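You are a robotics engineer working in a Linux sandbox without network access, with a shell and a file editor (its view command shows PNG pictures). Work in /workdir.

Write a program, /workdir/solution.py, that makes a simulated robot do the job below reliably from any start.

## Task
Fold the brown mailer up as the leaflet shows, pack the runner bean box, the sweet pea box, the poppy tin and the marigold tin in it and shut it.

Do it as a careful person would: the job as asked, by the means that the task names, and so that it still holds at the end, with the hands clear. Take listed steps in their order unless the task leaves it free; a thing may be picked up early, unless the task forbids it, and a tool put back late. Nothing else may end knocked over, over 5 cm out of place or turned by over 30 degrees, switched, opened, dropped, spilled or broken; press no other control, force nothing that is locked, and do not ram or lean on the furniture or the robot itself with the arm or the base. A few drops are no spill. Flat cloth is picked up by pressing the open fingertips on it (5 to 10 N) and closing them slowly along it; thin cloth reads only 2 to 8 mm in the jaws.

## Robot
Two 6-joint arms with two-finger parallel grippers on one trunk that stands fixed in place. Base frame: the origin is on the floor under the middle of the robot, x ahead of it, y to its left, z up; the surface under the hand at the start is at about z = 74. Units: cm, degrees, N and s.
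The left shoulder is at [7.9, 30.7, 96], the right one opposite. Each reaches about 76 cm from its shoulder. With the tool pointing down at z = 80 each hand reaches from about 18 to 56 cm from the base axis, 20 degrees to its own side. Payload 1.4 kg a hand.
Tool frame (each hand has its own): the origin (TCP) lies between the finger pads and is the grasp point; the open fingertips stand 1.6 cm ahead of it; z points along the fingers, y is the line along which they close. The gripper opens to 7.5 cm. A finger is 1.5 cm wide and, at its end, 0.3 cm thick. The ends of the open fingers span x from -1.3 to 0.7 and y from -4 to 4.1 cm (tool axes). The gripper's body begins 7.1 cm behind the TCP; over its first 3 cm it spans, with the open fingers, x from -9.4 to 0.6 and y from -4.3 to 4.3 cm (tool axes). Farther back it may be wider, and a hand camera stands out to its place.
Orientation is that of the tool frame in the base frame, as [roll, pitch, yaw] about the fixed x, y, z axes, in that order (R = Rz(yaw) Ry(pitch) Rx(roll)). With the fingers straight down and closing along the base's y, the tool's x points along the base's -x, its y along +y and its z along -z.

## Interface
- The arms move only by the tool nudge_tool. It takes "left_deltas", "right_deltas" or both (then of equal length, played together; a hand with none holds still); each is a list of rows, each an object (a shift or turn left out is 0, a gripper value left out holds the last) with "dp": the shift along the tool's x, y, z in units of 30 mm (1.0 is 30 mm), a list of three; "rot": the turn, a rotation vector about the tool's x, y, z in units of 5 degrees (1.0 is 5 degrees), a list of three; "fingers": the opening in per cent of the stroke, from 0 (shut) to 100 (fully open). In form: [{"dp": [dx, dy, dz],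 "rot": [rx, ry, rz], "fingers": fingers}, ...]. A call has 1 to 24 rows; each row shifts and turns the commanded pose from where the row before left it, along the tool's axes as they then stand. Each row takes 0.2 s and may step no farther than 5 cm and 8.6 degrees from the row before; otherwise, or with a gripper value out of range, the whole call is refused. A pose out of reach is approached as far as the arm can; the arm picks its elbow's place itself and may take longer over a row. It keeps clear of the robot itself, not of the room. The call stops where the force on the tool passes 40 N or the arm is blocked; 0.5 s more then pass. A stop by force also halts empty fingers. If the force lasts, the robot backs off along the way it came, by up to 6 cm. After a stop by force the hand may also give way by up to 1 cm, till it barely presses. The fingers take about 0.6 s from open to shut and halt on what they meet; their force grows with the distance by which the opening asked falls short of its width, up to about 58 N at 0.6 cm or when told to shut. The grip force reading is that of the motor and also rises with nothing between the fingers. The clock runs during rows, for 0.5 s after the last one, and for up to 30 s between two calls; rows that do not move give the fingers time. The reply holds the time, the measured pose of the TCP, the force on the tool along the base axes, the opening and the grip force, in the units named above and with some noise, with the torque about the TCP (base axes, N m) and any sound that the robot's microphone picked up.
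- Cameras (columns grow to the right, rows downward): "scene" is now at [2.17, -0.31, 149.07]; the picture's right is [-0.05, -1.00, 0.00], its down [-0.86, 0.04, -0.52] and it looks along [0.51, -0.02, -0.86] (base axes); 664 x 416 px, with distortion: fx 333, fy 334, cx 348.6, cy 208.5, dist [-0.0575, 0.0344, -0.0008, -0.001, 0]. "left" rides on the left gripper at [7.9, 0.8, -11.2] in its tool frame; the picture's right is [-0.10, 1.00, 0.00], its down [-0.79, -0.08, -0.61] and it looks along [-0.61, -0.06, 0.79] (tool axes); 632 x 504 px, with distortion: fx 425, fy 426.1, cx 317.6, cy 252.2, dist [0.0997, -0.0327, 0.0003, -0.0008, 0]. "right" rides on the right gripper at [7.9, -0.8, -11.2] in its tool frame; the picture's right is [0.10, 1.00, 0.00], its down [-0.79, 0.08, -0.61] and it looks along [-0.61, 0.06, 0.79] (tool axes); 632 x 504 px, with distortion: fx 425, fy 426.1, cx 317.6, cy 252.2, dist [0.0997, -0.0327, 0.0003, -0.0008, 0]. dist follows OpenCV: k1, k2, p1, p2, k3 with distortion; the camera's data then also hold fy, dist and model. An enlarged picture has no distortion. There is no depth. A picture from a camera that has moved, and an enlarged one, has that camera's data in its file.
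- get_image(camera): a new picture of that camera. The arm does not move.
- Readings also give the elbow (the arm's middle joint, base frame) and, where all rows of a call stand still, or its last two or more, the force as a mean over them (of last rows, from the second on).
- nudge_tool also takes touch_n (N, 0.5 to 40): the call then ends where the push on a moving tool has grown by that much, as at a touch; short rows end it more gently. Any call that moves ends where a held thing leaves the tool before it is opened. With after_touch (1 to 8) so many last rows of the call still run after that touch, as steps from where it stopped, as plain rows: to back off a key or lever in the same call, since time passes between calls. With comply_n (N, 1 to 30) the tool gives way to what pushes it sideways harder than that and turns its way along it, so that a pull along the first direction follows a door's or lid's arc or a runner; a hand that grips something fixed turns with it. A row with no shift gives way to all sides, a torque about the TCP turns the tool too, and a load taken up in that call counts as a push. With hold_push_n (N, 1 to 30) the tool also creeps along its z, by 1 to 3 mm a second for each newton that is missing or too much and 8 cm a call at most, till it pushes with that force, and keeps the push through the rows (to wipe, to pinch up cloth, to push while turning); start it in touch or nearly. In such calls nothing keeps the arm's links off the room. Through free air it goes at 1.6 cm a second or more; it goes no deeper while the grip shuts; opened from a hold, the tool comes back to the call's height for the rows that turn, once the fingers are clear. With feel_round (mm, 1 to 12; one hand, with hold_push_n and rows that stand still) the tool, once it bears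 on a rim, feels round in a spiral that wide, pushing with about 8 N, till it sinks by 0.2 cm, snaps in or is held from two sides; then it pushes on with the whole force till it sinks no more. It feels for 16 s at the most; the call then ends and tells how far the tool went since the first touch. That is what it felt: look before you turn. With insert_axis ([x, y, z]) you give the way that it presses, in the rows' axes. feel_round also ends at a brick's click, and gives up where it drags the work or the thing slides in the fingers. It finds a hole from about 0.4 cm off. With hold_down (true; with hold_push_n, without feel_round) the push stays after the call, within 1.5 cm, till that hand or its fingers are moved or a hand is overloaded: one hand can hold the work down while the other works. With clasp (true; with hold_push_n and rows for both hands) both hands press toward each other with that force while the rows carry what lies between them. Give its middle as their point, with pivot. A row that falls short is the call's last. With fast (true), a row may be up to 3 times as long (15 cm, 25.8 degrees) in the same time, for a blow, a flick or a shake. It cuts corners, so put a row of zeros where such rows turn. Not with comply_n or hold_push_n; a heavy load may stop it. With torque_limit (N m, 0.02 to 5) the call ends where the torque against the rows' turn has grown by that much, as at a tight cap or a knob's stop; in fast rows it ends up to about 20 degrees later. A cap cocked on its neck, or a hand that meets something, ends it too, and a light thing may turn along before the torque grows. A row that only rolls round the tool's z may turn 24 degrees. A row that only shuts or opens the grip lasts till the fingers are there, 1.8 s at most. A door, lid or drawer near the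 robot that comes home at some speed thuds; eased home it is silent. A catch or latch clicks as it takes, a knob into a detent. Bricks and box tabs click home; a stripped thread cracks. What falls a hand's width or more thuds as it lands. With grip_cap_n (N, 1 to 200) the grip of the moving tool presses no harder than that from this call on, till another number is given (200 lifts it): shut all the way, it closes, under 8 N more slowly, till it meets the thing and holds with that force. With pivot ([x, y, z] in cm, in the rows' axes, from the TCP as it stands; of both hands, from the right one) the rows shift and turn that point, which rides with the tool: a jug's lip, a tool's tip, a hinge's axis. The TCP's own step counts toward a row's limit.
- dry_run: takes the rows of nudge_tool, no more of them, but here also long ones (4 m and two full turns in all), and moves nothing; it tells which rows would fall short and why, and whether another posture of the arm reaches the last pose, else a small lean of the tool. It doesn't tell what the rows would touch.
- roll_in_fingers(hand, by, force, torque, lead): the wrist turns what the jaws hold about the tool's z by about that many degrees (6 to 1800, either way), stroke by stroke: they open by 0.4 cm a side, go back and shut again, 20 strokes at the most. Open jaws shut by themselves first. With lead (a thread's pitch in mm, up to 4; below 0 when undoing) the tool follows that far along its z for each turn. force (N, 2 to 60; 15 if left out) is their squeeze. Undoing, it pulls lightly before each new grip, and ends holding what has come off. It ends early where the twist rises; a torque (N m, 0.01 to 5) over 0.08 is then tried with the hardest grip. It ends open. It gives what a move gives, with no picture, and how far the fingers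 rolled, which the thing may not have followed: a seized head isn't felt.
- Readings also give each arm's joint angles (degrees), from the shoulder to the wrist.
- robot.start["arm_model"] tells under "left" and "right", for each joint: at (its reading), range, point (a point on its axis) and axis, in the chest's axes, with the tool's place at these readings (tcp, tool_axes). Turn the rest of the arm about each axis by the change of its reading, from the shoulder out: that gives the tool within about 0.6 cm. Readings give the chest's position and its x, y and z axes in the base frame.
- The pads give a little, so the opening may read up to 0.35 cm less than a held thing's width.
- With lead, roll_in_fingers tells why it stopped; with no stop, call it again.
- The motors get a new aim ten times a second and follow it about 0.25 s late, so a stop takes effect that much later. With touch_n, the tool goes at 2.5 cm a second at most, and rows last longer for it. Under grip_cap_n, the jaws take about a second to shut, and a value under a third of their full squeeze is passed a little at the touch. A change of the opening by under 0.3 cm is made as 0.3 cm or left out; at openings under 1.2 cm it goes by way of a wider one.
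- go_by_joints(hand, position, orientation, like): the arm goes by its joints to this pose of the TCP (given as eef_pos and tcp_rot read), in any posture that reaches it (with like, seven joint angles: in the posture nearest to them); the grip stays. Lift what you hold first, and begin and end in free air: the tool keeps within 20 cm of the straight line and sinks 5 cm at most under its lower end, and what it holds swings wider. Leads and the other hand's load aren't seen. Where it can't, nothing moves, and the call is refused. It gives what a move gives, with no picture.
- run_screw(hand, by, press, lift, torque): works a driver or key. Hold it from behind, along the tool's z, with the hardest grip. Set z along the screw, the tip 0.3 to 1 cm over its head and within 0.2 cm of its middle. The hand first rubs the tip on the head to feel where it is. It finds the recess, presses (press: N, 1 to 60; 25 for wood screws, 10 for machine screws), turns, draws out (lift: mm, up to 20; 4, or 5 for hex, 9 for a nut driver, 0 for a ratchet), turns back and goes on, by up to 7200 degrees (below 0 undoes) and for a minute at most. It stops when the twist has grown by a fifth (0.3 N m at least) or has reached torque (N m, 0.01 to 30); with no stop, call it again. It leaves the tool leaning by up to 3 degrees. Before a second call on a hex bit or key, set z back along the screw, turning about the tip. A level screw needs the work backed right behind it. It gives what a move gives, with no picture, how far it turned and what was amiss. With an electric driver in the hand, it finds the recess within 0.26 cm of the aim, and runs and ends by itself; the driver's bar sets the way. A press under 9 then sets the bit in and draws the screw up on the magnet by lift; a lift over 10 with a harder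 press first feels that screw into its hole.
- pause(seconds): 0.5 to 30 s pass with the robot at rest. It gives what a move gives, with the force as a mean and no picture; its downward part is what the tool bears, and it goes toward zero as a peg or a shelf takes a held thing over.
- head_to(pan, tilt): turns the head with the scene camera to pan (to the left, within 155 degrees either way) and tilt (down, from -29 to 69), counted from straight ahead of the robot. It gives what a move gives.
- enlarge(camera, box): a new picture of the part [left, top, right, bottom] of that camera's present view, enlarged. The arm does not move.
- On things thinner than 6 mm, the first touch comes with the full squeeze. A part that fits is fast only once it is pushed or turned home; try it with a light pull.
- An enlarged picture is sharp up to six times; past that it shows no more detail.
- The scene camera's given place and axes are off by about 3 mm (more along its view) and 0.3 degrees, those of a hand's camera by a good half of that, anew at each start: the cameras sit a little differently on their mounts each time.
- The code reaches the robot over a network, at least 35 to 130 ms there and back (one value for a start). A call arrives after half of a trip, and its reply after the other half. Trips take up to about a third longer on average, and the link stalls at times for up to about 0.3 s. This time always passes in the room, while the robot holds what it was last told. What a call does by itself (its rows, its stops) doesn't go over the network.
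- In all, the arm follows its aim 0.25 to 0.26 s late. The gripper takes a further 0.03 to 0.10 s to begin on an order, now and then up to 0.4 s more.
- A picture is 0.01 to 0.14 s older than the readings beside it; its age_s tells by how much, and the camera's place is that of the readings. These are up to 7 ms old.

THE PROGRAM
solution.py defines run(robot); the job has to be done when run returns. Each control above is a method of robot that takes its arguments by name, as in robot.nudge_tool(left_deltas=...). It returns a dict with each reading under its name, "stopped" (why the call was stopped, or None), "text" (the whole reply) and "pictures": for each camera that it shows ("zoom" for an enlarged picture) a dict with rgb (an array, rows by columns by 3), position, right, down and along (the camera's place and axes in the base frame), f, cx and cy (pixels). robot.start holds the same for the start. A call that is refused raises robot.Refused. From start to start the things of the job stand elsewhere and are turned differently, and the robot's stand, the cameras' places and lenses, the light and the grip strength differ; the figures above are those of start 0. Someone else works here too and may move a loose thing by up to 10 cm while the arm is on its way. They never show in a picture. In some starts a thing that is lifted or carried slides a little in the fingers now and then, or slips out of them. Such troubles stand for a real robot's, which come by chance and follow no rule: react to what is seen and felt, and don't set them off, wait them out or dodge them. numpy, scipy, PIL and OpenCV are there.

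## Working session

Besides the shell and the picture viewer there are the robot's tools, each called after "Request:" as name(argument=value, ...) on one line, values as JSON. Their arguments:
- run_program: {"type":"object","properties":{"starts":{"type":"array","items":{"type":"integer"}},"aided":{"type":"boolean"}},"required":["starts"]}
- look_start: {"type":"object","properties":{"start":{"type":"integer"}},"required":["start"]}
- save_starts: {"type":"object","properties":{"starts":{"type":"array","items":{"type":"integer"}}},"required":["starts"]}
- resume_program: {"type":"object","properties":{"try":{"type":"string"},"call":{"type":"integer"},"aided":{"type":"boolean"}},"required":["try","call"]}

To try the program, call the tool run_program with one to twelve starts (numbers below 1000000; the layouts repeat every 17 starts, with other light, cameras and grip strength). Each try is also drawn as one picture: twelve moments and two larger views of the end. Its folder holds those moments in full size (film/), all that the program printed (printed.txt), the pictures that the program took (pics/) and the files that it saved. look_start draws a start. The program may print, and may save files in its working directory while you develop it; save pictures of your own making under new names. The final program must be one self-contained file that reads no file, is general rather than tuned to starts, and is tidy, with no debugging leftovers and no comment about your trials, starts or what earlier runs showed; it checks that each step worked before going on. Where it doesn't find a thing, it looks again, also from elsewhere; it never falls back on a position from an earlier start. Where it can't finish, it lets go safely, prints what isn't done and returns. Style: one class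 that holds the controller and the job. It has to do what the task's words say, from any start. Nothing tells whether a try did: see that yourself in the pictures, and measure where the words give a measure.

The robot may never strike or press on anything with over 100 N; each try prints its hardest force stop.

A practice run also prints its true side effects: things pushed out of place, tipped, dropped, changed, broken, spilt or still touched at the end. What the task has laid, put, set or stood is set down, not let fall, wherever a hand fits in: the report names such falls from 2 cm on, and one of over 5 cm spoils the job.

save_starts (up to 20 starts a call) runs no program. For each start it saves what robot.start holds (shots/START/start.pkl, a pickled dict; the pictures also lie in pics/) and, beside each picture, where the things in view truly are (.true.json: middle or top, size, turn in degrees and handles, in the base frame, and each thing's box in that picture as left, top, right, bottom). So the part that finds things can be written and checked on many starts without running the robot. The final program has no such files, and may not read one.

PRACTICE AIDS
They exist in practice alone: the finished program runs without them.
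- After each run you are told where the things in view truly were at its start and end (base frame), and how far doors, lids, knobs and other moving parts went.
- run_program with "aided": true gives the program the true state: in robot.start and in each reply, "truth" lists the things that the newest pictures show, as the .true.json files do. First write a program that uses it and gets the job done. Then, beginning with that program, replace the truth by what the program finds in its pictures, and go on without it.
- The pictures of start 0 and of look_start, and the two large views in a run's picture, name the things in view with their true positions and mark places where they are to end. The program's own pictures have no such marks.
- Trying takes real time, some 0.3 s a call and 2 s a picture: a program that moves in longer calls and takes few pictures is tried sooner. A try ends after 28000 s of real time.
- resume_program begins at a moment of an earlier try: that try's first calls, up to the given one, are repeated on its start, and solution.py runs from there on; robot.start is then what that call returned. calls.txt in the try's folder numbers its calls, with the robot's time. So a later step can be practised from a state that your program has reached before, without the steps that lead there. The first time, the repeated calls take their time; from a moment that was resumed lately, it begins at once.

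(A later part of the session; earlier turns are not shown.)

```bash
cd /workdir && cat src/a_head.py src/b_motion.py
```

```text
"""Fold a roll-end mailer, pack four seed packs in it and shut it.

Lengths are in cm and angles in degrees. The mailer's own axes are u (along its
length), v (from the front wall to the lid) and w (up from the table).
"""
import re
from collections import namedtuple
from itertools import permutations, product

import cv2
import numpy as np
from scipy.ndimage import map_coordinates
from scipy.optimize import least_squares
from scipy.spatial import KDTree
from scipy.spatial.transform import Rotation

X, Y, Z = np.eye(3)
DOWN = np.diag([-1.0, 1.0, -1.0])
HANDS = ("left", "right")
SIDE = {"left": -1, "right": 1}  # sign of u on each hand's side of the mailer
TABLE = 74.0
STAND_FRONT = 15.4  # of the block that carries the arms, 6 to 16 cm over the table
CARD = 0.28

TIP = np.array([-0.25, 0.0, 1.6])  # end of the shut fingers, in tool axes
JOINTS = [0, 1, 3, 4, 5, 6]
LINK_MASS = np.array([0.6, 1.45, 1.0, 0.45, 0.35, 1.0])
# Errors of an arm: joint zeros, mount, camera seat and sag per N m.
ERROR_MEAN = np.r_[np.zeros(18), 0.05, 0.03, 0.2, 0.35]
ERROR_SPREAD = np.r_[0.7, 0.7, 0.7, 3, 3, 3, [0.8] * 6, [0.17] * 6, 0.02, 0.03, 0.07, 0.15]
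WRIST_PLAY = np.array([0, 0, 0, 0.15, 0.1, 0])
WRIST_BEND, ELBOW_BEND = 82, 38  # the most and the least that is asked of them
EASY_POSTURE = np.array([0.0, 40, 90, 30, 90, 0])
GENTLE_GRIP = 9  # N
STIFFNESS = np.array([70, 70, 70, 11, 9, 8])  # of the joints, N m per radian
# Balls (x, y, z from the fingertips, radius) that cover one finger, and the rest of the hand.
FINGER_BALLS = np.array([(0, 0, -0.8, 1.0), (-0.8, 0.3, -2.8, 1.9), (-2, 0.7, -5.5, 2.8), (-6, 0.7, -7.5, 2.6)])
HAND_BALLS = np.array([*product((-1.3, -7), (-2.5, 2.5), (-10,), (3,)), (-4.2, 0, -14, 3.6),
                       (-4.2, 0, -18, 3.6), (4, 0, -14, 1.5), (9, 0, -14, 2.6)])

HALF_BLANK = [
    (0, -10.38), (0.55, -10.53), (0.95, -10.92), (1.1, -11.45), (9.82, -11.45), (9.82, -11.27),
    (12.53, -11.05), (15, -9.66), (15, -6.35), (14.62, -5.96), (15.92, -5.82), (15.92, -5.4),
    (22.16, -5.08), (22.16, 5.08), (15.92, 5.4), (15.92, 5.82), (14.62, 5.96), (15, 6.38),
    (15, 9.73), (12.53, 11.09), (9.82, 11.27), (9.82, 11.5), (8.98, 11.5), (8.98, 11.7),
    (9.98, 11.92), (10.97, 12.48), (11.97, 13.47), (12.96, 14.85), (13.82, 16.39), (13.82, 20.1),
    (8.98, 21.8), (8.98, 22.49), (8.47, 22.49), (8.47, 25.5), (8.2, 26.5), (7.25, 27.4),
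    (6.25, 27.68), (0, 27.68)]
OUTLINE = np.array(HALF_BLANK + [(-u, v) for u, v in HALF_BLANK[-2:0:-1]])
SLOTS = [np.array([(9.2, 1.78), (9.2, 4.16), (9.65, 4.16), (9.65, 1.78)])[::a * b] * (a, b)
         for a in (1, -1) for b in (1, -1)]
# Inside corners of the outline where a fingertip can stand, and the way that each opens.
NOTCHES = [(np.array([side * u, v, 0]), np.array([side * a, b, 0])) for side in (1, -1)
           for u, v, a, b in ((11.4, 11.9, 0.96, 0.28), (15.6, 6.4, 0.7, 0.7),
                              (15.6, -6.4, 0.7, -0.7), (9.1, 22.7, 0.7, 0.7))]
HUB = np.array([0, 5.5, 0])  # the middle of the whole blank
TABLE_HUE = np.array([-0.24, 0.22])  # log(R/G), log(G/B)

# Each panel's parent, a point on its crease, the way that it extends from there, and its
# corners in the flat blank. Of those in the middle only the half at +u is listed.
MIDDLE_PANELS = {
    "floor": (None, None, None, [(10.08, -5.65), (10.08, 5.65)]),
    "front": ("floor", (0, -5.65), (0, -1), [(9.82, -11.45), (9.82, -5.65)]),
    "back": ("floor", (0, 5.65), (0, 1), [(9.82, 5.65), (9.82, 11.46)]),
    "lid": ("back", (0, 11.46), (0, 1), [(8.98, 11.46), (8.98, 22.46)]),
    "flap": ("lid", (0, 22.46), (0, 1),
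             [(8.47, 22.46), (8.47, 25.5), (8.2, 26.5), (7.25, 27.4), (6.25, 27.68)])}
SIDE_PANELS = {
    "front ear": ("front", (9.75, 0), (1, 0), [(9.75, -11.27), (12.53, -11.05), (15, -9.66),
                                              (15, -6.35), (14.62, -5.96), (9.75, -5.96)]),
    "back ear": ("back", (9.75, 0), (1, 0), [(9.75, 5.96), (14.62, 5.96), (15, 6.38),
                                            (15, 9.73), (12.53, 11.09), (9.75, 11.27)]),
    "wing": ("lid", (8.95, 0), (1, 0), [(8.95, 11.7), (9.98, 11.92), (10.97, 12.48), (11.97, 13.47),
                                       (12.96, 14.85), (13.82, 16.39), (13.82, 20.1), (8.95, 21.8)]),
    "outer": ("floor", (10.08, 0), (1, 0), [(10.08, -5.82), (15.9, -5.82), (15.9, 5.82), (10.08, 5.82)]),
    "top": ("outer", (15.9, 0), (1, 0), [(15.9, -5.4), (16.57, -5.37), (16.57, 5.37), (15.9, 5.4)]),
    "inner": ("top", (16.57, 0), (1, 0), [(16.57, -5.37), (22.16, -5.08), (22.16, 5.08), (16.57, 5.37)])}
Panel = namedtuple("Panel", "parent crease way corners")
PANELS = {name: Panel(parent, crease, way, np.array(half + [(-u, v) for u, v in half[::-1]]))
          for name, (parent, crease, way, half) in MIDDLE_PANELS.items()}
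PANELS.update({
    f"{hand} {name}": Panel(parent if parent in MIDDLE_PANELS else f"{hand} {parent}",
                            (side * crease[0], 0), (side, 0), np.array(corners[::side]) * (side, 1))
    for hand, side in SIDE.items() for name, (parent, crease, _, corners) in SIDE_PANELS.items()})

# Each seed pack's size and hue, and the side of the mailer that it goes to.
Kind = namedtuple("Kind", "size hue side")
PACKS = {"runner bean box": Kind((8.5, 5.2, 2.0), (-0.54, 0.51), -1),
         "sweet pea box": Kind((7.5, 4.8, 1.8), (0.37, -0.62), 1),
         "poppy tin": Kind((6.2, 4.2, 1.7), (1.05, 0.1), -1),
         "marigold tin": Kind((6.2, 4.2, 1.7), (0.55, 0.8), 1)}
# A pack as it lies: the middle of its underside, its axes, and its size along them.
Pack = namedtuple("Pack", "foot axes size")
# A hand's hold on a pack: the fingertips' place and axes in the pack's axes, and its width there.
Grasp = namedtuple("Grasp", "hand tip axes width")

# Where the fingertips are to be, how far open, and the force (N) that they are to exert.
Waypoint = namedtuple("Waypoint", "tip axes opening push", defaults=(None, None, np.zeros(3)))


class Unfinished(Exception):
    """A step of the job could not be done."""


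def vec(*values):
    return np.array(values, float)


def unit(v):
    return np.asarray(v, float) / np.linalg.norm(v)


def sin(degrees):
    return np.sin(np.radians(degrees))


def cos(degrees):
    return np.cos(np.radians(degrees))


def wrap(degrees, period=360):
    return (degrees + period / 2) % period - period / 2


def turn(axis, degrees=1.0):
    """Rotation matrix about a unit axis, or for a rotation vector in degrees."""
    return cv2.Rodrigues(np.radians(np.asarray(axis, float) * degrees))[0]


def turn_of(matrix):
    """Rotation vector, in degrees."""
    return Rotation.from_matrix(matrix).as_rotvec(degrees=True)


def frame(z, x):
    """Tool axes with the fingers along z and the camera's side toward x."""
    z = unit(z)
    x = unit(x - np.dot(x, z) * z)
    return np.column_stack([x, np.cross(z, x), z])


def folded(angles):
    """For each panel, the rotation and shift that take it from the flat blank to its place."""
    poses = {"floor": (np.eye(3), CARD / 2 * Z)}
    for name, (parent, crease, way, _) in PANELS.items():
        if parent:
            rotation, shift = poses[parent]
            bent = rotation @ turn((way[1], -way[0], 0), angles.get(name, 0))
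            poses[name] = bent, shift + (rotation - bent)[:, :2] @ crease
    return poses


def panel_points(corners, gap=1.5):
    """Points that cover a panel."""
    grid = np.array([*product(*map(np.arange, corners.min(0), corners.max(0), (gap, gap)))])
    return np.vstack([corners, along_edges(corners, gap)[0].reshape(-1, 2), grid[depth_in(corners, grid) > 0.5]])


def camera_pose(picture):
    return picture["position"], np.column_stack([picture[k] for k in ("right", "down", "along")])


def posed(picture, position, axes):
    return dict(picture, position=position, right=axes[:, 0], down=axes[:, 1], along=axes[:, 2])


def project(picture, points):
    """Pixels of points; those far outside the view come out negative."""
    d = np.asarray(points, float) - picture["position"]
    depth = d @ picture["along"]
    ahead = depth > 0.55 * np.linalg.norm(d, axis=-1)
    depth = np.where(ahead, depth, 1.0)
    x, y = d @ picture["right"] / depth, d @ picture["down"] / depth
    if "dist" in picture:
        k1, k2, p1, p2, k3 = picture["dist"]
        r2 = x * x + y * y
        gain = 1 + r2 * (k1 + r2 * (k2 + r2 * k3))
        x, y = (x * gain + 2 * p1 * x * y + p2 * (r2 + 2 * x * x),
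                y * gain + 2 * p2 * x * y + p1 * (r2 + 2 * y * y))
    pixels = np.stack([picture["f"] * x + picture["cx"],
                       picture.get("fy", picture["f"]) * y + picture["cy"]], -1)
    return np.where(ahead[..., None], pixels, -99.0)


def in_view(picture, pixels, border=0):
    height, width = picture["rgb"].shape[:2]
    return np.all((pixels > border) & (pixels < vec(width, height) - 1 - border), axis=-1)


def sample(image, pixels):
    """Values of an image on a grid of pixels."""
    pixels = pixels.astype(np.float32)
    return cv2.remap(image.astype(np.float32), pixels[..., 0], pixels[..., 1], cv2.INTER_LINEAR)


def depth_in(polygon, points):
    """How far points lie inside a convex counter-clockwise polygon; negative outside."""
    edges = np.roll(polygon, -1, 0) - polygon
    inward = edges[:, ::-1] * (-1, 1) / np.linalg.norm(edges, axis=1)[:, None]
    return np.min(np.asarray(points)[..., :2] @ inward.T - np.sum(polygon * inward, axis=1), axis=-1)


def hand_hull(opening):
    """Outermost points of the fingers, the gripper's body and the camera, from the fingertips."""
    fingers = [(x, side * (opening / 2 + thick), z) for side in (-1, 1)
               for z, thick, back in ((0, 0.3, -0.6), (-2.6, 0.9, -2.8), (-5.6, 2.3, -5.8))
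               for x in (back, 0.85)]
    return np.array(fingers + [*product((-9.2, -4, 0.9), (-4.3, 0, 4.3), (-8.7,)),
                               *product((10.6,), (-2, 2), (-12.3, -15.5))])


def hover(point):
    """Where the fingertips wait, a little short of a waypoint."""
    return point.tip - 4 * point.axes[:, 2] + 1.2 * Z


def along_edges(polygon, gap=0.4):
    """Points along a counter-clockwise polygon, and the outward normals there."""
    points, normals = [], []
    for a, b in zip(polygon, np.roll(polygon, -1, 0)):
        length = np.linalg.norm(b - a)
        count = int(length / gap + 0.2)
        for k in range(count):
            points.append(a + (b - a) * (k + 0.5) / count)
            normals.append(vec(b[1] - a[1], a[0] - b[0]) / length)
    return np.array(points), np.array(normals)


class MailerJob:
    """The controller of the two arms, and the job."""

    def __init__(self, robot):
        self.robot = robot
        self.reply = robot.start
        self.chain, self.camera_seat = {}, {}
        for hand in HANDS:
            model = robot.start["arm_model"][hand]
            chest = np.array(robot.start["chest position"])
            self.chain[hand] = dict(
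                at=np.array(model["at"])[JOINTS], range=np.array(model["range"])[JOINTS],
                point=np.array(model["point"])[JOINTS] + chest,
                axis=np.array([unit(model["axis"][j]) for j in JOINTS]),
                tcp=model["tcp"] + chest,
                axes=Rotation.from_matrix(np.transpose(model["tool_axes"])).as_matrix())
            tcp, axes = self.reading(hand)
            position, view = camera_pose(robot.start["pictures"][hand])
            self.camera_seat[hand] = axes.T @ (position - tcp), axes.T @ view
        self.lens = {hand: robot.start["pictures"][hand] for hand in HANDS}
        self.errors = {hand: ERROR_MEAN.copy() for hand in HANDS}
        self.command = {hand: self.reading(hand) for hand in HANDS}
        self.aim = {hand: Waypoint(*self.tip(hand)) for hand in HANDS}
        self.astray = False  # whether a cut move has left the commanded poses unknown
        self.clicks = 0
        self.scene_fix = np.zeros(3), np.eye(3)
        self.origin, self.axes, self.angles = None, None, {}
        self.overview, self.top, self.leaflet = None, None, None
        self.packs, self.packed = {}, {}  # those on the table, and those in the mailer

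    # ----- Kinematics -----

    def forward(self, hand, angles):
        """TCP, tool axes, and the joints' points and axes, by the nominal model."""
        chain = self.chain[hand]
        rotation, shift = np.eye(3), np.zeros(3)
        points, axes = [], []
        for point, axis, angle in zip(chain["point"], chain["axis"], angles - chain["at"]):
            points.append(rotation @ point + shift)
            axes.append(rotation @ axis)
            rotation = rotation @ turn(axis, angle)
            shift = points[-1] - rotation @ point
        return (rotation @ chain["tcp"] + shift, rotation @ chain["axes"],
                np.array(points), np.array(axes))

    def inverse(self, hand, tcp, axes, guess=None):
        """Joint angles for a pose, and by how many degrees they stay within their ranges."""
        chain = self.chain[hand]
        angles = EASY_POSTURE if guess is None else guess
        for _ in range(40):
            now, now_axes, points, joint_axes = self.forward(hand, angles)
            miss = np.r_[tcp - now, 15 * cv2.Rodrigues(axes @ now_axes.T)[0].ravel()]
            if np.linalg.norm(miss) < 0.01:
                low, high = chain["range"].T
                return angles, min(np.min(angles - low), np.min(high - angles))
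            jacobian = np.vstack([np.cross(joint_axes, now - points).T, 15 * joint_axes.T])
            step = np.degrees(np.linalg.solve(jacobian.T @ jacobian + (0.3 + miss @ miss) * np.eye(6),
                                              jacobian.T @ miss))
            angles = angles + step * min(1, 25 / np.abs(step).max())
            angles[2] = max(angles[2], 1)
        return angles, -10 * np.linalg.norm(miss)

    def gravity_torques(self, hand, angles):
        tcp, axes, points, joint_axes = self.forward(hand, angles)
        centres = np.vstack([points[0], (points[1:4] + points[2:5]) / 2,
                             tcp + axes @ (-4.4, 0, -16.6), tcp + axes @ (-4, 0, -8.5)])
        moments = [LINK_MASS[j:] @ (centres[j:] - points[j]) for j in range(6)]
        return 0.0981 * np.sum(np.cross(moments, -Z) * joint_axes, axis=1)

    def true_pose(self, hand, angles, errors=None, torques=None):
        """Where the TCP truly is at these joint readings."""
        errors = self.errors[hand] if errors is None else errors
        torques = self.gravity_torques(hand, angles) if torques is None else torques
        sag = np.r_[0, errors[18:], 0] * torques + WRIST_PLAY * np.tanh(torques / 0.05)
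        tcp, axes, points, _ = self.forward(hand, angles + errors[:6] + sag)
        mount = turn(errors[9:12])
        return points[0] + errors[6:9] + mount @ (tcp - points[0]), mount @ axes

    def true_camera(self, hand, tcp, axes, errors=None):
        errors = self.errors[hand] if errors is None else errors
        position, view = self.camera_seat[hand]
        return tcp + axes @ (position + errors[12:15]), axes @ turn(errors[15:18]) @ view

    def reading(self, hand):
        return (np.array(self.reply[hand + "_eef_pos"]),
                Rotation.from_euler("xyz", self.reply[hand + "_tcp_rot"], degrees=True).as_matrix())

    def joints(self, hand, pose=None):
        """Joint angles at a pose as it is read (the present one by default)."""
        guess = np.array(self.reply[hand + "_joint angles"])[JOINTS]
        return self.inverse(hand, *(pose or self.reading(hand)), guess)[0]

    def tip(self, hand, pose=None):
        """True place of the fingertips' middle, and the true tool axes."""
        tcp, axes = self.true_pose(hand, self.joints(hand, pose))
        return tcp + axes @ TIP, axes

    def jacobian(self, hand, angles):
        """How the tip moves with the joints, in m per radian."""
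        tcp, axes, points, joint_axes = self.forward(hand, angles)
        return np.cross(joint_axes, tcp + axes @ TIP - points).T / 100

    def order_for(self, hand, tip, axes, push, angles):
        """The pose to command so that the tip truly gets there and pushes with that force.

        Where the wrist would bend or the elbow stretch too far, the hand leans as much as it must.
        """
        for _ in range(15):
            read, read_axes, _, joint_axes = self.forward(hand, angles)
            tcp, true_axes = self.true_pose(hand, angles)
            order = tip - axes @ TIP + read - tcp, read_axes @ true_axes.T @ axes
            before, solved = angles, self.inverse(hand, *order, angles)[0]
            if solved[2] > ELBOW_BEND / 2:
                angles = solved
            lean = (0.6 * (solved[3] - np.clip(solved[3], -WRIST_BEND, WRIST_BEND))
                    + 0.12 * max(ELBOW_BEND - solved[2], 0))
            if abs(lean) > 0.4:
                axes = turn(joint_axes[3], -np.clip(lean, -4, 4)) @ axes
            elif np.abs(angles - before).max() < 1:
                break
        if push.any():
            give = np.degrees(push @ self.jacobian(hand, angles) / STIFFNESS)
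            limits = self.chain[hand]["range"] + (1.5, -1.5)
            order = self.forward(hand, np.clip(angles + give, *limits.T))[:2]
        return order, angles

    # ----- Motion -----

    def rows_through(self, ways, step, swing):
        """Cut the hands' waypoints into rows that they play together, slowing down toward the table."""
        rows = {hand: [] for hand in ways}
        last = {hand: self.aim[hand] for hand in ways}
        for k in range(max(len(way) for way in ways.values())):
            legs, count = {}, 1
            for hand, way in ways.items():
                start, goal = last[hand], Waypoint(*way[min(k, len(way) - 1)])
                last[hand] = goal = goal._replace(
                    tip=start.tip if goal.tip is None else np.array(goal.tip, float),
                    axes=start.axes if goal.axes is None else goal.axes)
                spin = turn_of(start.axes.T @ goal.axes)
                legs[hand] = start, goal, spin
                count = max(count, int(np.linalg.norm(goal.tip - start.tip) / step + 0.999),
                            int(np.linalg.norm(goal.push - start.push) / 3 + 0.999),
                            int(np.linalg.norm(spin) / swing + 0.999))
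            part = 0
            while part < 1:
                stride = 1 / count
                for start, goal, _ in legs.values():
                    sink = max(start.tip[2] - goal.tip[2], 1e-6)
                    stride = min(stride, max(0.4 * (start.tip[2] - part * sink - TABLE), 0.6) / sink)
                part = part + stride if part + stride < 0.999 else 1
                for hand, (start, goal, spin) in legs.items():
                    opening = goal.opening
                    if opening is not None and start.opening is not None:
                        opening = start.opening + part * (opening - start.opening)
                    rows[hand].append(Waypoint(
                        start.tip + part * (goal.tip - start.tip), start.axes @ turn(spin, part),
                        opening, start.push + part * (goal.push - start.push)))
        return rows

    def move(self, ways, step=4.0, swing=8.0, carrying=False, **options):
        """Play waypoints for one hand or both. False if the move was cut short.

        Card that snaps away from the fingers stops a call; unless carrying, the move goes on.
        """
        rows = self.rows_through(ways, step, swing)
        total = len(next(iter(rows.values())))
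        for first in range(0, total, 24):
            deltas = {hand + "_deltas": self.deltas(hand, rows[hand][first:first + 24])
                      for hand in rows}
            self.reply = self.robot.nudge_tool(**deltas, **options)
            self.trace(deltas)
            text = self.reply["text"]
            self.clicks += "".join(re.findall("heard:.*", text)).count("click")
            if self.reply["stopped"] or "out of reach" in text:
                aims, self.astray = dict(self.aim), True
                for hand in HANDS:
                    self.command[hand] = self.reading(hand)
                    self.aim[hand] = Waypoint(*self.tip(hand))
                slipped = re.search(r"row (\d+).*held thing left", text)
                if carrying or not slipped:
                    return False
                done = first + int(slipped[1]) - 1
                rest = {hand: rows[hand][done:] if hand in rows else [aims[hand]] for hand in HANDS}
                return self.move(rest, step, swing, **options)
        return True

    def go(self, ways, **options):
        """A move that has to run to its end."""
        if not self.move(ways, **options):
            raise Unfinished("a move was cut short")

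    def deltas(self, hand, rows):
        """The rows as steps from the commanded pose."""
        angles, steps = self.joints(hand, self.command[hand]), []
        for row in rows:
            (last, last_axes), aim = self.command[hand], self.aim[hand]
            shift, spin = np.zeros(3), np.zeros(3)
            if not all(np.allclose(row[k], aim[k]) for k in (0, 1, 3)):
                (order, axes), angles = self.order_for(hand, row.tip, row.axes, row.push, angles)
                shift, spin = last_axes.T @ (order - last), turn_of(last_axes.T @ axes)
                shift *= min(1, 4.9 / max(np.linalg.norm(shift), 1e-9))
                spin *= min(1, 8.5 / max(np.linalg.norm(spin), 1e-9))
            steps.append({"dp": (shift / 3).tolist(), "rot": (spin / 5).tolist()})
            if row.opening is not None:
                steps[-1]["fingers"] = float(np.clip(row.opening / 7.5 * 100, 0, 100))
            self.command[hand] = last + last_axes @ shift, last_axes @ turn(spin)
            self.aim[hand] = row if row.opening is not None else row._replace(opening=aim.opening)
        return steps

    def settle(self, goals, tolerance=0.1, tries=3):
        """Bring free tips to their goals in spite of the joints' friction."""
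        for _ in range(tries):
            misses = {hand: goal - self.tip(hand)[0] for hand, goal in goals.items()}
            ways = {hand: [(self.aim[hand][0] + 0.8 * miss, None)]
                    for hand, miss in misses.items() if np.linalg.norm(miss) > tolerance}
            if not ways:
                return
            self.move(ways)

    def lag(self, hand):
        """How far the tip stays from its aim: the push that it gives, as by a spring."""
        return self.tip(hand)[0] - self.aim[hand][0]

    def gap(self, hand):
        return self.reply[hand + "_finger_gap"]

    def arm_balls(self, hand, angles, opening):
        """Centres and radii of balls that cover the hand, the wrist and the forearm."""
        tcp, axes, points, _ = self.forward(hand, angles + self.errors[hand][:6])
        finger = FINGER_BALLS + (0, opening / 2, 0, 0)
        balls = np.vstack([finger, finger * (1, -1, 1, 1), HAND_BALLS])
        centres = tcp + (balls[:, :3] + TIP) @ axes.T
        motor = points[4] + 0.6 * (points[4] - tcp - axes @ (-4.4, 0, -16.6))
        return (np.vstack([centres, motor, (motor + points[3]) / 2, np.linspace(points[3], points[2], 6)[:3]]),
                np.r_[balls[:, 3], 4, 4.2, 4.2, 4.2, 4.2])

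    def card_points(self):
        """Points that cover the mailer as it now stands."""
        return self.origin + np.vstack([panel_points(PANELS[name].corners) @ rotation[:, :2].T + shift
                                        for name, (rotation, shift) in folded(self.angles).items()]) @ self.axes.T

    def obstacles(self, hand):
        """Points on the mailer, on the packs and round the other arm."""
        points = [self.card_points()] + [pack.foot + pack.size * (a, b, 1) @ pack.axes.T
                                         for pack in self.packs.values() for a, b in product((-0.5, 0, 0.5), repeat=2)]
        other = HANDS[hand == "left"]
        centres, radii = self.arm_balls(other, self.joints(other), self.gap(other))
        points += [centres + (radii[:, None] + 1) * way for way in (X, -X, Y, -Y, Z, -Z)]
        return KDTree(np.vstack(points))

    def clearance(self, hand, angles, opening, obstacles):
        """How far the arm stays from the things, the table, the stand and what is beside the table."""
        centres, radii = self.arm_balls(hand, angles, opening)
        x, y, z = centres.T
        distances = (obstacles.query(centres)[0], z - TABLE, 1 - depth_in(self.leaflet, centres),
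                     np.hypot(np.maximum(x - STAND_FRONT, 0), np.maximum(np.abs(z - 85) - 5.5, 0)),
                     6 + y - self.top[:, 1].min(), 6 + self.top[:, 1].max() - y)
        return np.min(distances - radii)

    def route(self, hand, first, last, opening):
        """Joint angles on a way between two postures that gives the obstacles a wide berth."""
        def leg(a, b):
            return np.linspace(a, b, int(np.abs((b - a) * (1.5, 1.5, 1.5, 1, 1, 0.7)).max() / 7) + 2)[1:]

        if self.origin is None:
            return leg(first, last)
        obstacles, rng = self.obstacles(hand), np.random.default_rng(0)
        ends = [self.clearance(hand, angles, opening, obstacles) for angles in (first, last)]
        low, high = (self.chain[hand]["range"] + (8, -8)).T
        best, least = None, np.inf
        for spread in np.r_[0, np.linspace(3, 22, 250)]:
            via = first + rng.uniform(0.15, 0.85, 6 if spread else 1) * (last - first)
            via = np.clip(via + spread * rng.normal(size=6), low, high)
            path = np.vstack([leg(first, via), leg(via, last)])
            cost = 0.01 * len(path)
            for k, angles in enumerate(path[:-1]):
                wanted = min(3.5, ends[0] + 0.5 * k, ends[1] + 0.5 * (len(path) - 2 - k))
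                cost += max(wanted - self.clearance(hand, angles, opening, obstacles), 0) ** 2
                if cost > least:
                    break
            if cost < least:
                best, least = path, cost
                if cost < 0.01 * len(path) + 0.1:
                    break
        if spread: self.log("route", hand, round(spread), len(best), round(least, 1), np.round(ends, 1))
        return best

    def way_to(self, hand, tip, axes, opening=None):
        """Waypoints that take a free hand to a pose by its joints, never below both its ends."""
        last = self.order_for(hand, tip, axes, np.zeros(3), EASY_POSTURE)[1]
        path = self.route(hand, self.joints(hand, self.command[hand]), last, max(self.gap(hand), opening or 0))
        floor, way = min(self.aim[hand].tip[2], tip[2]), []
        for angles in path[:-1]:
            tcp, turned = self.true_pose(hand, angles)
            way.append(Waypoint(np.maximum(tcp + turned @ TIP, (-np.inf, -np.inf, floor)), turned, opening))
        return way + [Waypoint(tip, axes, opening)]

    def park(self, *hands):
        """Draw the hands up and take them out of the scene camera's view."""
        hands = hands or HANDS
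        low = [hand for hand in hands if self.aim[hand].tip[2] < TABLE + 5]
        if low:
            self.move({hand: [(np.r_[self.aim[hand].tip[:2], TABLE + 7], None)] for hand in low})
        self.move({hand: self.way_to(hand, vec(26, -46 * SIDE[hand], 96), DOWN) for hand in hands}, step=4.8)
        if self.astray and hands == HANDS:
            for hand in HANDS:
                self.command[hand] = vec(26, -46 * SIDE[hand], 97), DOWN
                self.reply = self.robot.go_by_joints(
                    hand=hand, position=self.command[hand][0].tolist(), orientation=[180, 0, 180])
                self.aim[hand] = Waypoint(*self.tip(hand, self.command[hand]))
            self.astray = False

    def at(self, u, v, w=0.0):
        """A point given in the mailer's axes."""
        return self.origin + self.axes @ vec(u, v, w)
```

```bash
cd /workdir && cat src/c_vision.py src/d_packs.py
```

```text
    # ----- Seeing the flat blank -----

    def scene(self, points=None, margin=3.0):
        """A picture from the head, enlarged round the given points."""
        shift, rotation = self.scene_fix

        def mended(picture):
            position, view = camera_pose(picture)
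            return posed(picture, position + shift, rotation @ view)

        if points is None:
            self.overview = self.robot.get_image(camera="scene")["pictures"]["scene"]
            return mended(self.overview)
        corners = np.reshape(points, (-1, 1, 3)) + margin * np.vstack([np.eye(3), -np.eye(3)])
        pixels = project(mended(self.overview), corners.reshape(-1, 3))
        size = vec(*self.overview["rgb"].shape[1::-1])
        box = np.r_[np.clip(pixels.min(0), 0, size - 40), np.clip(pixels.max(0), 40, size)]
        reply = self.robot.enlarge(camera="scene", box=[int(b) for b in box])
        return mended(reply["pictures"]["zoom"])

    def hand_view(self, hand):
        picture = self.robot.get_image(camera=hand)["pictures"][hand]
        return posed(picture, *self.true_camera(hand, *self.true_pose(hand, self.joints(hand))))

    @staticmethod
    def colours(picture):
        """Masks of the card and of the table, and every pixel's hue without the colour cast."""
        logs = np.log(cv2.GaussianBlur(picture["rgb"].astype(np.float32), (0, 0), 0.8) + 4)
        hue = logs[..., :2] - logs[..., 1:]
        some, centre = hue[::4, ::4].reshape(-1, 2), TABLE_HUE
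        for radius in (0.12, 0.09, 0.06, 0.05):
            near = np.linalg.norm(some - centre, axis=1) < radius
            if near.sum() > 100:
                centre = some[near].mean(0)
        hue = hue - 0.8 * (centre - TABLE_HUE)
        table = np.linalg.norm(hue - TABLE_HUE, axis=2) < 0.11
        card = np.all((hue > (0.06, 0.14)) & (hue < (0.33, 0.5)), axis=2)
        return card, table, hue

    def match_blank(self, picture, origin, axes, reach, turns, scale):
        """The blank's pose, near the given one, that best fits the picture's colours."""
        card, table, _ = self.colours(picture)
        half, span = int(30 * scale), int((30 + reach) * scale)
        middle = vec(0, 7, 0)
        grid = np.arange(-span, span + 1) / scale
        plane = np.dstack([*np.meshgrid(grid, grid), np.full((len(grid),) * 2, CARD)])
        seen = sample(card * 1.0 - table, project(picture, origin + (plane + middle) @ axes.T))
        found = []
        for angle in turns:
            shape = np.zeros((2 * half + 1,) * 2, np.uint8)
            corners = (OUTLINE - middle[:2]) @ turn(Z, angle)[:2, :2].T * scale + half
            cv2.fillPoly(shape, [np.round(corners * 8).astype(np.int32)], 1, shift=3)
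            pattern = 2.0 * shape - cv2.dilate(shape, np.ones((int(4 * scale) + 1,) * 2, np.uint8))
            fit = cv2.matchTemplate(seen, pattern.astype(np.float32), cv2.TM_CCORR)
            _, score, _, place = cv2.minMaxLoc(fit)
            found.append((score, angle, (vec(*place) - (span - half)) / scale))
        _, angle, shift = max(found, key=lambda f: f[0])
        turned = axes @ turn(Z, angle)
        return origin + axes @ (middle + np.r_[shift, 0]) - turned @ middle, turned

    @staticmethod
    def find_edges(picture, layers, points, normals, reach):
        """Look across each expected edge for the step from card to table."""
        red, card, table = layers
        pixels = project(picture, points)
        tangent = project(picture, points + 0.05 * np.cross(Z, normals)) - pixels
        across = tangent[:, ::-1] * (1, -1) / (np.linalg.norm(tangent, axis=1)[:, None] + 1e-9)
        outward = project(picture, points + 0.05 * normals) - pixels
        across *= np.sign(np.sum(across * outward, axis=1))[:, None]
        steps = np.arange(-reach - 6, reach + 6.01, 0.5)
        lines = (pixels[:, None] + steps[:, None] * across[:, None]).transpose(2, 0, 1)[::-1]
        level = map_coordinates(red, lines, order=1, mode="nearest")
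        on_card, on_table = (map_coordinates(mask, lines, order=0) for mask in (card, table))
        drop = np.pad(level[:, :-2] - level[:, 2:], ((0, 0), (1, 1)))
        k = np.arange(12, len(steps) - 12)
        score = drop[:, k] * (on_card[:, k - 5] & on_card[:, k - 9]
                              & (on_table[:, k + 5] | on_table[:, k + 8] | on_table[:, k + 12]))
        best, each = k[score.argmax(1)], np.arange(len(points))
        a, b, c = (drop[each, best + n] for n in (-1, 0, 1))
        offset = steps[best] + np.clip(0.25 * (a - c) / np.minimum(a - 2 * b + c, -1e-6), -0.5, 0.5)
        good = (score.max(1) > 6) & in_view(picture, pixels, 6)
        return good, pixels + offset[:, None] * across, across

    def fit_view(self, picture, origin, axes):
        """The camera's pose if the blank lies at the given one, and that pose's weight matrix."""
        card, table, _ = self.colours(picture)
        layers = cv2.GaussianBlur(picture["rgb"][..., 0].astype(np.float32), (0, 0), 0.7), card, table
        rough, rough_axes = self.match_blank(picture, origin, axes, 4, range(-8, 9, 2), 3)
        position, view = camera_pose(picture)
        position = origin + axes @ rough_axes.T @ (position - rough)
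        view = axes @ rough_axes.T @ view
        points, normals = map(np.vstack, zip(*[along_edges(p) for p in [OUTLINE] + SLOTS]))
        points, normals = origin + CARD * Z + points @ axes[:, :2].T, normals @ axes[:, :2].T

        def camera(x):
            return posed(picture, position + x[:3], turn(x[3:]) @ view)

        x = np.zeros(6)
        for reach in (25, 14, 7, 3, 2):
            good, edges, across = self.find_edges(camera(x), layers, points, normals, reach)
            if good.sum() < 60:
                return None
            fit = least_squares(
                lambda x: np.r_[np.sum((project(camera(x), points[good]) - edges[good])
                                       * across[good], axis=1), 0.1 * x],
                x, loss="cauchy", f_scale=max(reach / 5, 0.5))
            x = fit.x
        if np.mean(np.abs(fit.fun[:-6]) < 1) < 0.85:
            return None
        return camera_pose(camera(x)), fit.jac.T @ fit.jac

    def find_blank(self):
        """Locate the flat blank from the head; its known size also trues that camera."""
        for _ in range(3):
            origin, axes = self.match_blank(self.scene(), vec(36, 0, TABLE), np.eye(3), 32,
                                            range(0, 360, 6), 1)
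            picture = self.scene(origin + OUTLINE @ axes[:, :2].T, 2)
            origin, axes = self.match_blank(picture, origin, axes, 3, range(-6, 7), 3)
            fitted = self.fit_view(picture, origin, axes)
            if fitted is None:
                continue
            (position, view), _ = fitted
            given, given_view = camera_pose(picture)
            twist = turn(Z, turn_of(given_view @ view.T)[2])
            self.axes = twist @ axes
            self.origin = np.r_[(given + twist @ (origin - position))[:2], TABLE]
            if not self.scene_fix[0].any():
                self.scene_fix = (position - given)[2] * Z, twist @ view @ given_view.T
            return
        raise Unfinished("the flat mailer was not found")

    # ----- Calibrating the arms on the blank -----

    def is_free(self, hand, tip, axes, guess=None, floor=TABLE + 4):
        """Joint angles if the pose is in easy reach and clear of the table and the robot's stand."""
        tcp = tip - axes @ TIP
        camera, heel = tcp + axes @ (9, 0, -11), tcp + axes @ (-9, 0, -7)
        if min(camera[2], heel[2]) < floor + 2 or min(camera[0], heel[0]) < 23:
            return None
        angles, margin = self.inverse(hand, tcp, axes, guess)
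        return angles if margin > 7 else None

    def calibration_poses(self, hand, count):
        """Varied poses from which the hand's camera sees much of the blank's outline."""
        rng = np.random.default_rng(0)
        outline = self.origin + along_edges(OUTLINE, 1.0)[0] @ self.axes[:, :2].T
        poses = []
        for _ in range(3000):
            tip = vec(rng.uniform(30, 46), -SIDE[hand] * rng.uniform(-4, 26), rng.uniform(81, 87))
            axes = turn(np.r_[rng.uniform(-38, 38, 2), 0]) @ turn(Z, rng.uniform(-90, 90)) @ DOWN
            camera = posed(self.lens[hand], *self.true_camera(hand, tip - axes @ TIP, axes))
            pixels = project(camera, outline)
            pixels = pixels[in_view(camera, pixels, 10) & (pixels[:, 1] < 300)]
            if len(pixels) > 55 and np.sqrt(np.linalg.eigvalsh(np.cov(pixels.T))[0]) > 55:
                angles = self.is_free(hand, tip, axes)
                if angles is not None and np.all(np.abs(angles[3:] - (15, 90, 0)) < (60, 55, 85)):
                    poses.append((angles, tip, axes))
            if len(poses) == 60:
                break
        chosen = poses[:1]
        while len(chosen) < min(count, len(poses)):
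            chosen.append(max(poses, key=lambda p: min(np.linalg.norm(p[0] - c[0]) for c in chosen)))
        return [pose[1:] for pose in sorted(chosen, key=lambda p: p[0][5])]

    def fit_errors(self, hand, views):
        """Fit the arm's errors to views (joint angles, camera pose, weight). Gives the worst miss."""
        terms = []
        for angles, (position, view), weight in views:
            lever = np.eye(6)
            lever[:3, 3:] = np.radians(np.cross(np.eye(3), 16 * view[:, 2]).T)
            spread = lever @ np.linalg.inv(weight) @ lever.T + np.diag([0.05] * 3 + [0.1] * 3) ** 2
            terms.append((angles, self.gravity_torques(hand, angles), position, view, lever,
                          np.linalg.inv(np.linalg.cholesky(spread))))

        def misses(errors):
            out = [(errors - ERROR_MEAN) / ERROR_SPREAD]
            for angles, torques, position, view, lever, whiten in terms:
                pose = self.true_pose(hand, angles, errors, torques)
                at, axes = self.true_camera(hand, *pose, errors)
                spin = np.degrees(cv2.Rodrigues(axes @ view.T)[0].ravel())
                out.append(whiten @ lever @ np.r_[at - position, spin])
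            return np.concatenate(out)

        fit = least_squares(misses, self.errors[hand], x_scale=10 * ERROR_SPREAD, max_nfev=8)
        self.errors[hand] = fit.x
        self.aim[hand] = Waypoint(*self.tip(hand, self.command[hand]))
        return np.linalg.norm(fit.fun[len(ERROR_MEAN):].reshape(-1, 6), axis=1)

    def calibrate(self, hand, count=8):
        views = []
        for tip, axes in self.calibration_poses(hand, count):
            self.move({hand: [(tip, axes, 0), (tip, axes)]})
            fitted = self.fit_view(self.hand_view(hand), self.origin, self.axes)
            if fitted:
                views.append((self.joints(hand), *fitted))
        self.park(hand)
        misses = self.fit_errors(hand, views)
        self.log("calibrated", hand, len(views), misses.max().round(1))


    # ----- Seeing the table and the packs -----

    def survey(self):
        """Find the table's top, and the part of it that the leaflet takes."""
        picture = self.scene()
        _, table, hue = self.colours(picture)
        level = picture["rgb"].mean(2)
        white = (np.linalg.norm(hue - (0, 0.06), axis=2) < 0.13) & (level > 1.25 * np.median(level[table]))
        grid = np.dstack(np.meshgrid(np.arange(10, 110, 0.5), np.arange(-80, 80, 0.5), TABLE))

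        def largest(mask):
            _, labels, stats, _ = cv2.connectedComponentsWithStats(mask.astype(np.uint8))
            if stats[1:, cv2.CC_STAT_AREA].max(initial=0) < 400:
                raise Unfinished("the table and the leaflet were not made out")
            points = grid[labels == 1 + stats[1:, cv2.CC_STAT_AREA].argmax()][:, :2]
            return cv2.convexHull(points.astype(np.float32))[:, 0].astype(float)

        pixels = project(picture, grid)
        self.top = largest(cv2.morphologyEx(sample(table, pixels), cv2.MORPH_CLOSE, np.ones((3, 3))) > 0.5)
        self.leaflet = largest((sample(white, pixels) > 0.5) & (depth_in(self.top, grid) > 3))
        self.middle = (self.top[:, 1].min() + self.top[:, 1].max()) / 4

    def fit_pack(self, picture, name, level=TABLE):
        """The pack of this name, if the picture shows it lying at that level."""
        kind = PACKS[name]
        apart = np.linalg.norm(self.colours(picture)[2] - kind.hue, axis=2)
        mask = (apart < 0.5 * np.linalg.norm(kind.hue - TABLE_HUE)).astype(np.uint8)
        mask = cv2.morphologyEx(cv2.medianBlur(mask, 3), cv2.MORPH_CLOSE, np.ones((7, 7)))
        ways = np.array([(cos(a), sin(a)) for a in range(0, 360, 10)])
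        box = np.array([*product((-0.5, 0.5), (-0.5, 0.5), (0, 1))])
        length, width, height = kind.size
        contours = cv2.findContours(mask, cv2.RETR_EXTERNAL, cv2.CHAIN_APPROX_SIMPLE)[0]
        found = []
        for contour in sorted(contours, key=lambda c: -cv2.contourArea(cv2.convexHull(c)))[:3]:
            contour = contour[:, 0].astype(float)
            ray = camera_pose(picture)[1] @ np.r_[(contour.mean(0) - (picture["cx"], picture["cy"])) / picture["f"], 1]
            distance = (level + 1 - picture["position"][2]) / min(ray[2], -0.01)
            middle = picture["position"] + distance * ray
            farthest = contour[np.argmax(contour @ ways.T, axis=0)]
            whole = in_view(picture, farthest, 1)
            if whole.mean() < 0.6 or depth_in(self.top, middle) < -1:
                continue

            def misses(x, size):
                corners = project(picture, np.r_[x[:2], level] + (box * size - box * 0.15) @ turn(Z, x[2]).T)
                miss = np.max(corners @ ways.T, axis=0) - np.sum(farthest * ways, axis=1)
                return miss[whole] * distance / picture["f"]

            for size, yaw in product((kind.size, (length, height, width), (width, height, length)), (0, 60, 120)):
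                fit = least_squares(misses, np.r_[middle[:2], yaw], x_scale=(1, 1, 15), args=(size,),
                                    loss="soft_l1", f_scale=0.15, max_nfev=15)
                found.append((np.abs(fit.fun).mean() + 0.05 * (size != kind.size),
                              Pack(np.r_[fit.x[:2], level], turn(Z, fit.x[2]), vec(*size))))
        miss, pack = min(found, key=lambda f: f[0], default=(1, None))
        self.miss = miss
        return pack if miss < 0.3 else None

    def find_packs(self, names):
        """Look for packs on the table: where they were last seen, then all over it."""
        known = [self.packs.pop(name).foot for name in names if name in self.packs]
        (near, right), (_, left) = self.top.min(0), self.top.max(0)
        tiles = [vec(x, y, TABLE) for x in near + vec(12, 28, 44)
                 for y in np.linspace(right + 14, left - 14, 5)]
        for place in known + tiles:
            missing = [name for name in names if name not in self.packs]
            if not missing:
                break
            picture = self.scene([place], 14)
            for name in missing:
                if pack := self.fit_pack(picture, name):
                    self.packs[name] = pack
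        return all(name in self.packs for name in names)

    # ----- Handling the packs -----

    def off_packs(self, points, but=None):
        """How far the points stay from the packs on the table."""
        return min(((np.abs((points - pack.foot) @ pack.axes) - pack.size * (0.5, 0.5, 1)).max(1).min()
                    for name, pack in self.packs.items() if name != but), default=np.inf)

    def reach(self, hand, tip, axes, guess=None, opening=0, elbow=45, holding=None):
        """Joint angles if the hand gets there with ease, clear of the stand and the things."""
        hull = tip + hand_hull(opening) @ axes.T
        wrist, ends = tip + axes @ (-4.2, 0, -18.2), self.top[:, 1]
        if not ends.min() + 5 < wrist[1] < ends.max() - 5:
            return None
        if (hull[12:, 2].min() < TABLE + 1 or depth_in(self.leaflet, hull).max() > -2
                or np.any((hull[:, 0] < STAND_FRONT + 3) & (hull[:, 2] < 94))):
            return None
        if self.off_packs(hull, holding) < 0.8:
            return None
        angles, margin = self.inverse(hand, tip - axes @ TIP, axes, guess)
        bend = angles[3] - self.errors[hand][3]
        return angles if margin > 7 and angles[2] > elbow and bend < WRIST_BEND else None

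    def holds_at(self, grasp, foot, heading, name):
        """The waypoint at which a grasp holds a pack that lies there; None if out of reach."""
        point = Waypoint(foot + heading @ grasp.tip, heading @ grasp.axes)
        free = all(self.reach(grasp.hand, tip, point.axes, None, 7.5, 35, name) is not None
                   for tip in (point.tip, hover(point)))
        return point if free else None

    def plan_grasp(self, name, pack, for_packing):
        """The plainest grasp of a pack, and its heading in the pack's axes."""
        plans = []
        for hand, quarter, lean, twist, tilt, near_end in product(
                HANDS, range(4), (-30, -15, 0, 15, 30, 42), (0, -12, 12), (0, -9, 9), (False, True)):
            length, width = np.roll(pack.size[:2], quarter)
            plain = lean == 30 and not (quarter % 2 or tilt or near_end) and pack.size[2] < 3
            if width + abs(twist) / 12 < 6.5 and (plain or not for_packing):
                cost = (abs(lean - 30) / 12 + abs(twist) / 5 + abs(tilt) / 3 + 2 * (quarter % 2) + near_end
                        + np.clip(pack.foot[1] * SIDE[hand] / 4, 0, 9))
                back = length / 2 - 1.6 if near_end else 0.5
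                plans.append((cost, hand, 90 * quarter + twist, lean, tilt, back, width))
        for _, hand, heading, lean, tilt, back, width in sorted(plans):
            axes = turn(X, tilt) @ turn(Y, -lean) @ DOWN
            lowest = np.min(hand_hull(width)[:12] @ axes[2])
            grasp = Grasp(hand, vec(-back, 0, 0.15 * pack.size[2] - lowest), axes, width)
            if self.holds_at(grasp, pack.foot, pack.axes @ turn(Z, heading), name):
                self.plan = (hand[0], heading, lean, tilt, round(back, 1))
                return grasp, heading
        return None

    def take(self, name, grasp, heading):
        """Look at a pack from close by and grip it. False if it is not where it was, or not held."""
        hand, pack = grasp.hand, self.packs[name]
        point = self.holds_at(grasp, pack.foot, pack.axes @ turn(Z, heading), name)
        if not self.move({hand: self.way_to(hand, hover(point), point.axes, 7.5) + [(None, None)]}):
            return False
        seen = self.fit_pack(self.hand_view(hand), name)
        if seen is None or np.any(seen.size != pack.size):
            self.log("not seen", name, self.miss)
            return False
        spin = wrap(turn_of(pack.axes.T @ seen.axes)[2], 180)
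        self.log("take", name, self.plan, (seen.foot - pack.foot)[:2].round(1), round(spin))
        if np.linalg.norm(seen.foot - pack.foot) > 2 or abs(spin) > 10:
            return False
        axes = pack.axes @ turn(Z, heading + spin)
        point = Waypoint(seen.foot + axes @ grasp.tip, axes @ grasp.axes)
        if not self.move({hand: [(hover(point), point.axes), point]}, step=1.5, touch_n=18):
            return False
        self.move({hand: [(None, None, 0)]}, grip_cap_n=GENTLE_GRIP)
        self.log("gap", self.gap(hand), self.reply[hand + "_gripper_force"], self.lag(hand).round(1))
        return self.holding(grasp)

    def holding(self, grasp):
        return abs(self.gap(grasp.hand) - grasp.width) < 0.6

    def set_down(self, grasp, way):
        """Carry the held pack along the waypoints, and let go of it. False if it was lost."""
        hand, last = grasp.hand, way[-1]
        carried = (self.move({hand: way[:-1]}, step=3, swing=7, carrying=True) and self.holding(grasp)
                   and self.move({hand: [last, last._replace(push=-2 * Z)]}, step=1, carrying=True))
        held = carried and self.holding(grasp)
        self.log("set down", carried, self.gap(hand), self.lag(hand).round(1))
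        if self.holding(grasp) and not carried:
            raise Unfinished("the hand was stopped with a pack in it")
        wide = grasp.width + 0.8
        self.move({hand: [self.aim[hand]._replace(opening=wide)] * 3}, grip_cap_n=200)
        return held

    def draw_back(self, hand, distance=9):
        tip, axes = self.aim[hand][:2]
        self.move({hand: [(tip + distance * unit(Z - axes[:, 2]), None)]}, step=3)

    def rake(self, name):
        """Hook a finger over a far pack's far edge and draw it nearer."""
        pack = self.packs[name]
        hand = HANDS[int(pack.foot[1] < 0)]
        away = unit((pack.foot - self.chain[hand]["point"][0]) * (1, 1, 0))
        local = pack.axes.T @ away
        edge = np.sign(local) * (pack.size / 2) * np.where(np.abs(local) > 0.7, 1, -0.7)
        edge = pack.foot + pack.axes @ edge + pack.size[2] * Z
        for lean, roll in product((30, 40, 50, 58), (1, -1)):
            axes = frame(sin(lean) * away - cos(lean) * Z, roll * np.cross(Z, away))
            tip = edge + axes[:, 2] + 0.4 * Z
            if self.reach(hand, tip + Z, axes, None, 0, 33, name) is not None:
                self.log("rake", lean, roll)
                if self.move({hand: self.way_to(hand, tip + 5 * (Z - away), axes, 0) + [(tip + 1.2 * Z, None)]}):
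                    self.move({hand: [(tip - k * away, None, 0, -1.5 * Z) for k in (0, 8)]}, step=1)
                return self.draw_back(hand, 6)
        raise Unfinished(f"the {name} is out of reach")

    def in_the_way(self, name):
        pack = self.packs[name]
        return abs(pack.foot[1] - self.middle) < (22 if self.angles else 39) or not self.plan_grasp(name, pack, True)

    def spare_place(self, name, grasp, heading):
        """Where, beside the work, this grasp can lay a pack so that it is easily taken again."""
        pack, shoulder = self.packs[name], self.chain[grasp.hand]["point"][0]
        blank = self.card_points()
        places = []
        for x, aside in product(range(30, 62, 2), range(41, 52, 2)):
            foot = vec(x, self.middle - SIDE[grasp.hand] * aside, TABLE)
            others = [np.linalg.norm(foot - other.foot) - 12.5 for other in self.packs.values() if other is not pack]
            room = min(np.linalg.norm(blank - foot, axis=1).min() - 7, depth_in(self.top, foot) - 6, *others)
            if room > 0:
                cost = abs(x - 39) / 4 - min(aside, 43) / 2 - min(room, 1.5)
                places.append((cost, np.degrees(np.arctan2(*(foot - shoulder)[1::-1])), tuple(foot)))
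        for (_, bearing, foot), swing in product(sorted(places), (0, -30, 30, -60, 60, -90, 90)):
            axes = turn(Z, bearing + swing)
            laid = Pack(vec(*foot), axes @ turn(Z, -90 * round(heading / 90)), pack.size)
            point = self.holds_at(grasp, laid.foot, axes, name)
            if point and (pack.size[2] > 3 or self.plan_grasp(name, laid, True)):
                return laid, point
        raise Unfinished(f"there is no room for the {name}")

    def clear_table(self):
        """Lay the packs beside the work, ready to be taken."""
        for _ in range(12):
            self.park()
            if not self.find_packs([name for name in PACKS if name not in self.packed]):
                raise Unfinished("not all the packs were found")
            waiting = [name for name in self.packs if self.in_the_way(name)]
            if not waiting:
                return
            plans = {name: self.plan_grasp(name, self.packs[name], False) for name in waiting}
            name = max(waiting, key=lambda n: (bool(plans[n]), abs(self.packs[n].foot[1])))
            if not plans[name]:
                self.rake(name)
                continue
            grasp, heading = self.plan_grasp(name, self.packs[name], False)
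            laid, point = self.spare_place(name, grasp, heading)
            self.plan_grasp(name, self.packs[name], False); self.log("stage", name, self.packs[name].foot[:2].round(), laid.foot[:2])
            if self.take(name, grasp, heading):
                hand, lift = grasp.hand, 3.2 * Z
                self.move({hand: [(self.aim[hand].tip + lift, None)]}, step=1.5, carrying=True)
                self.set_down(grasp, self.way_to(hand, point.tip + lift, point.axes) + [point])
                self.packs[name] = laid
            self.move({grasp.hand: [(None, None, 7.5)] * 2}, grip_cap_n=200)
            self.draw_back(grasp.hand)
        raise Unfinished("the packs could not be laid aside")
```

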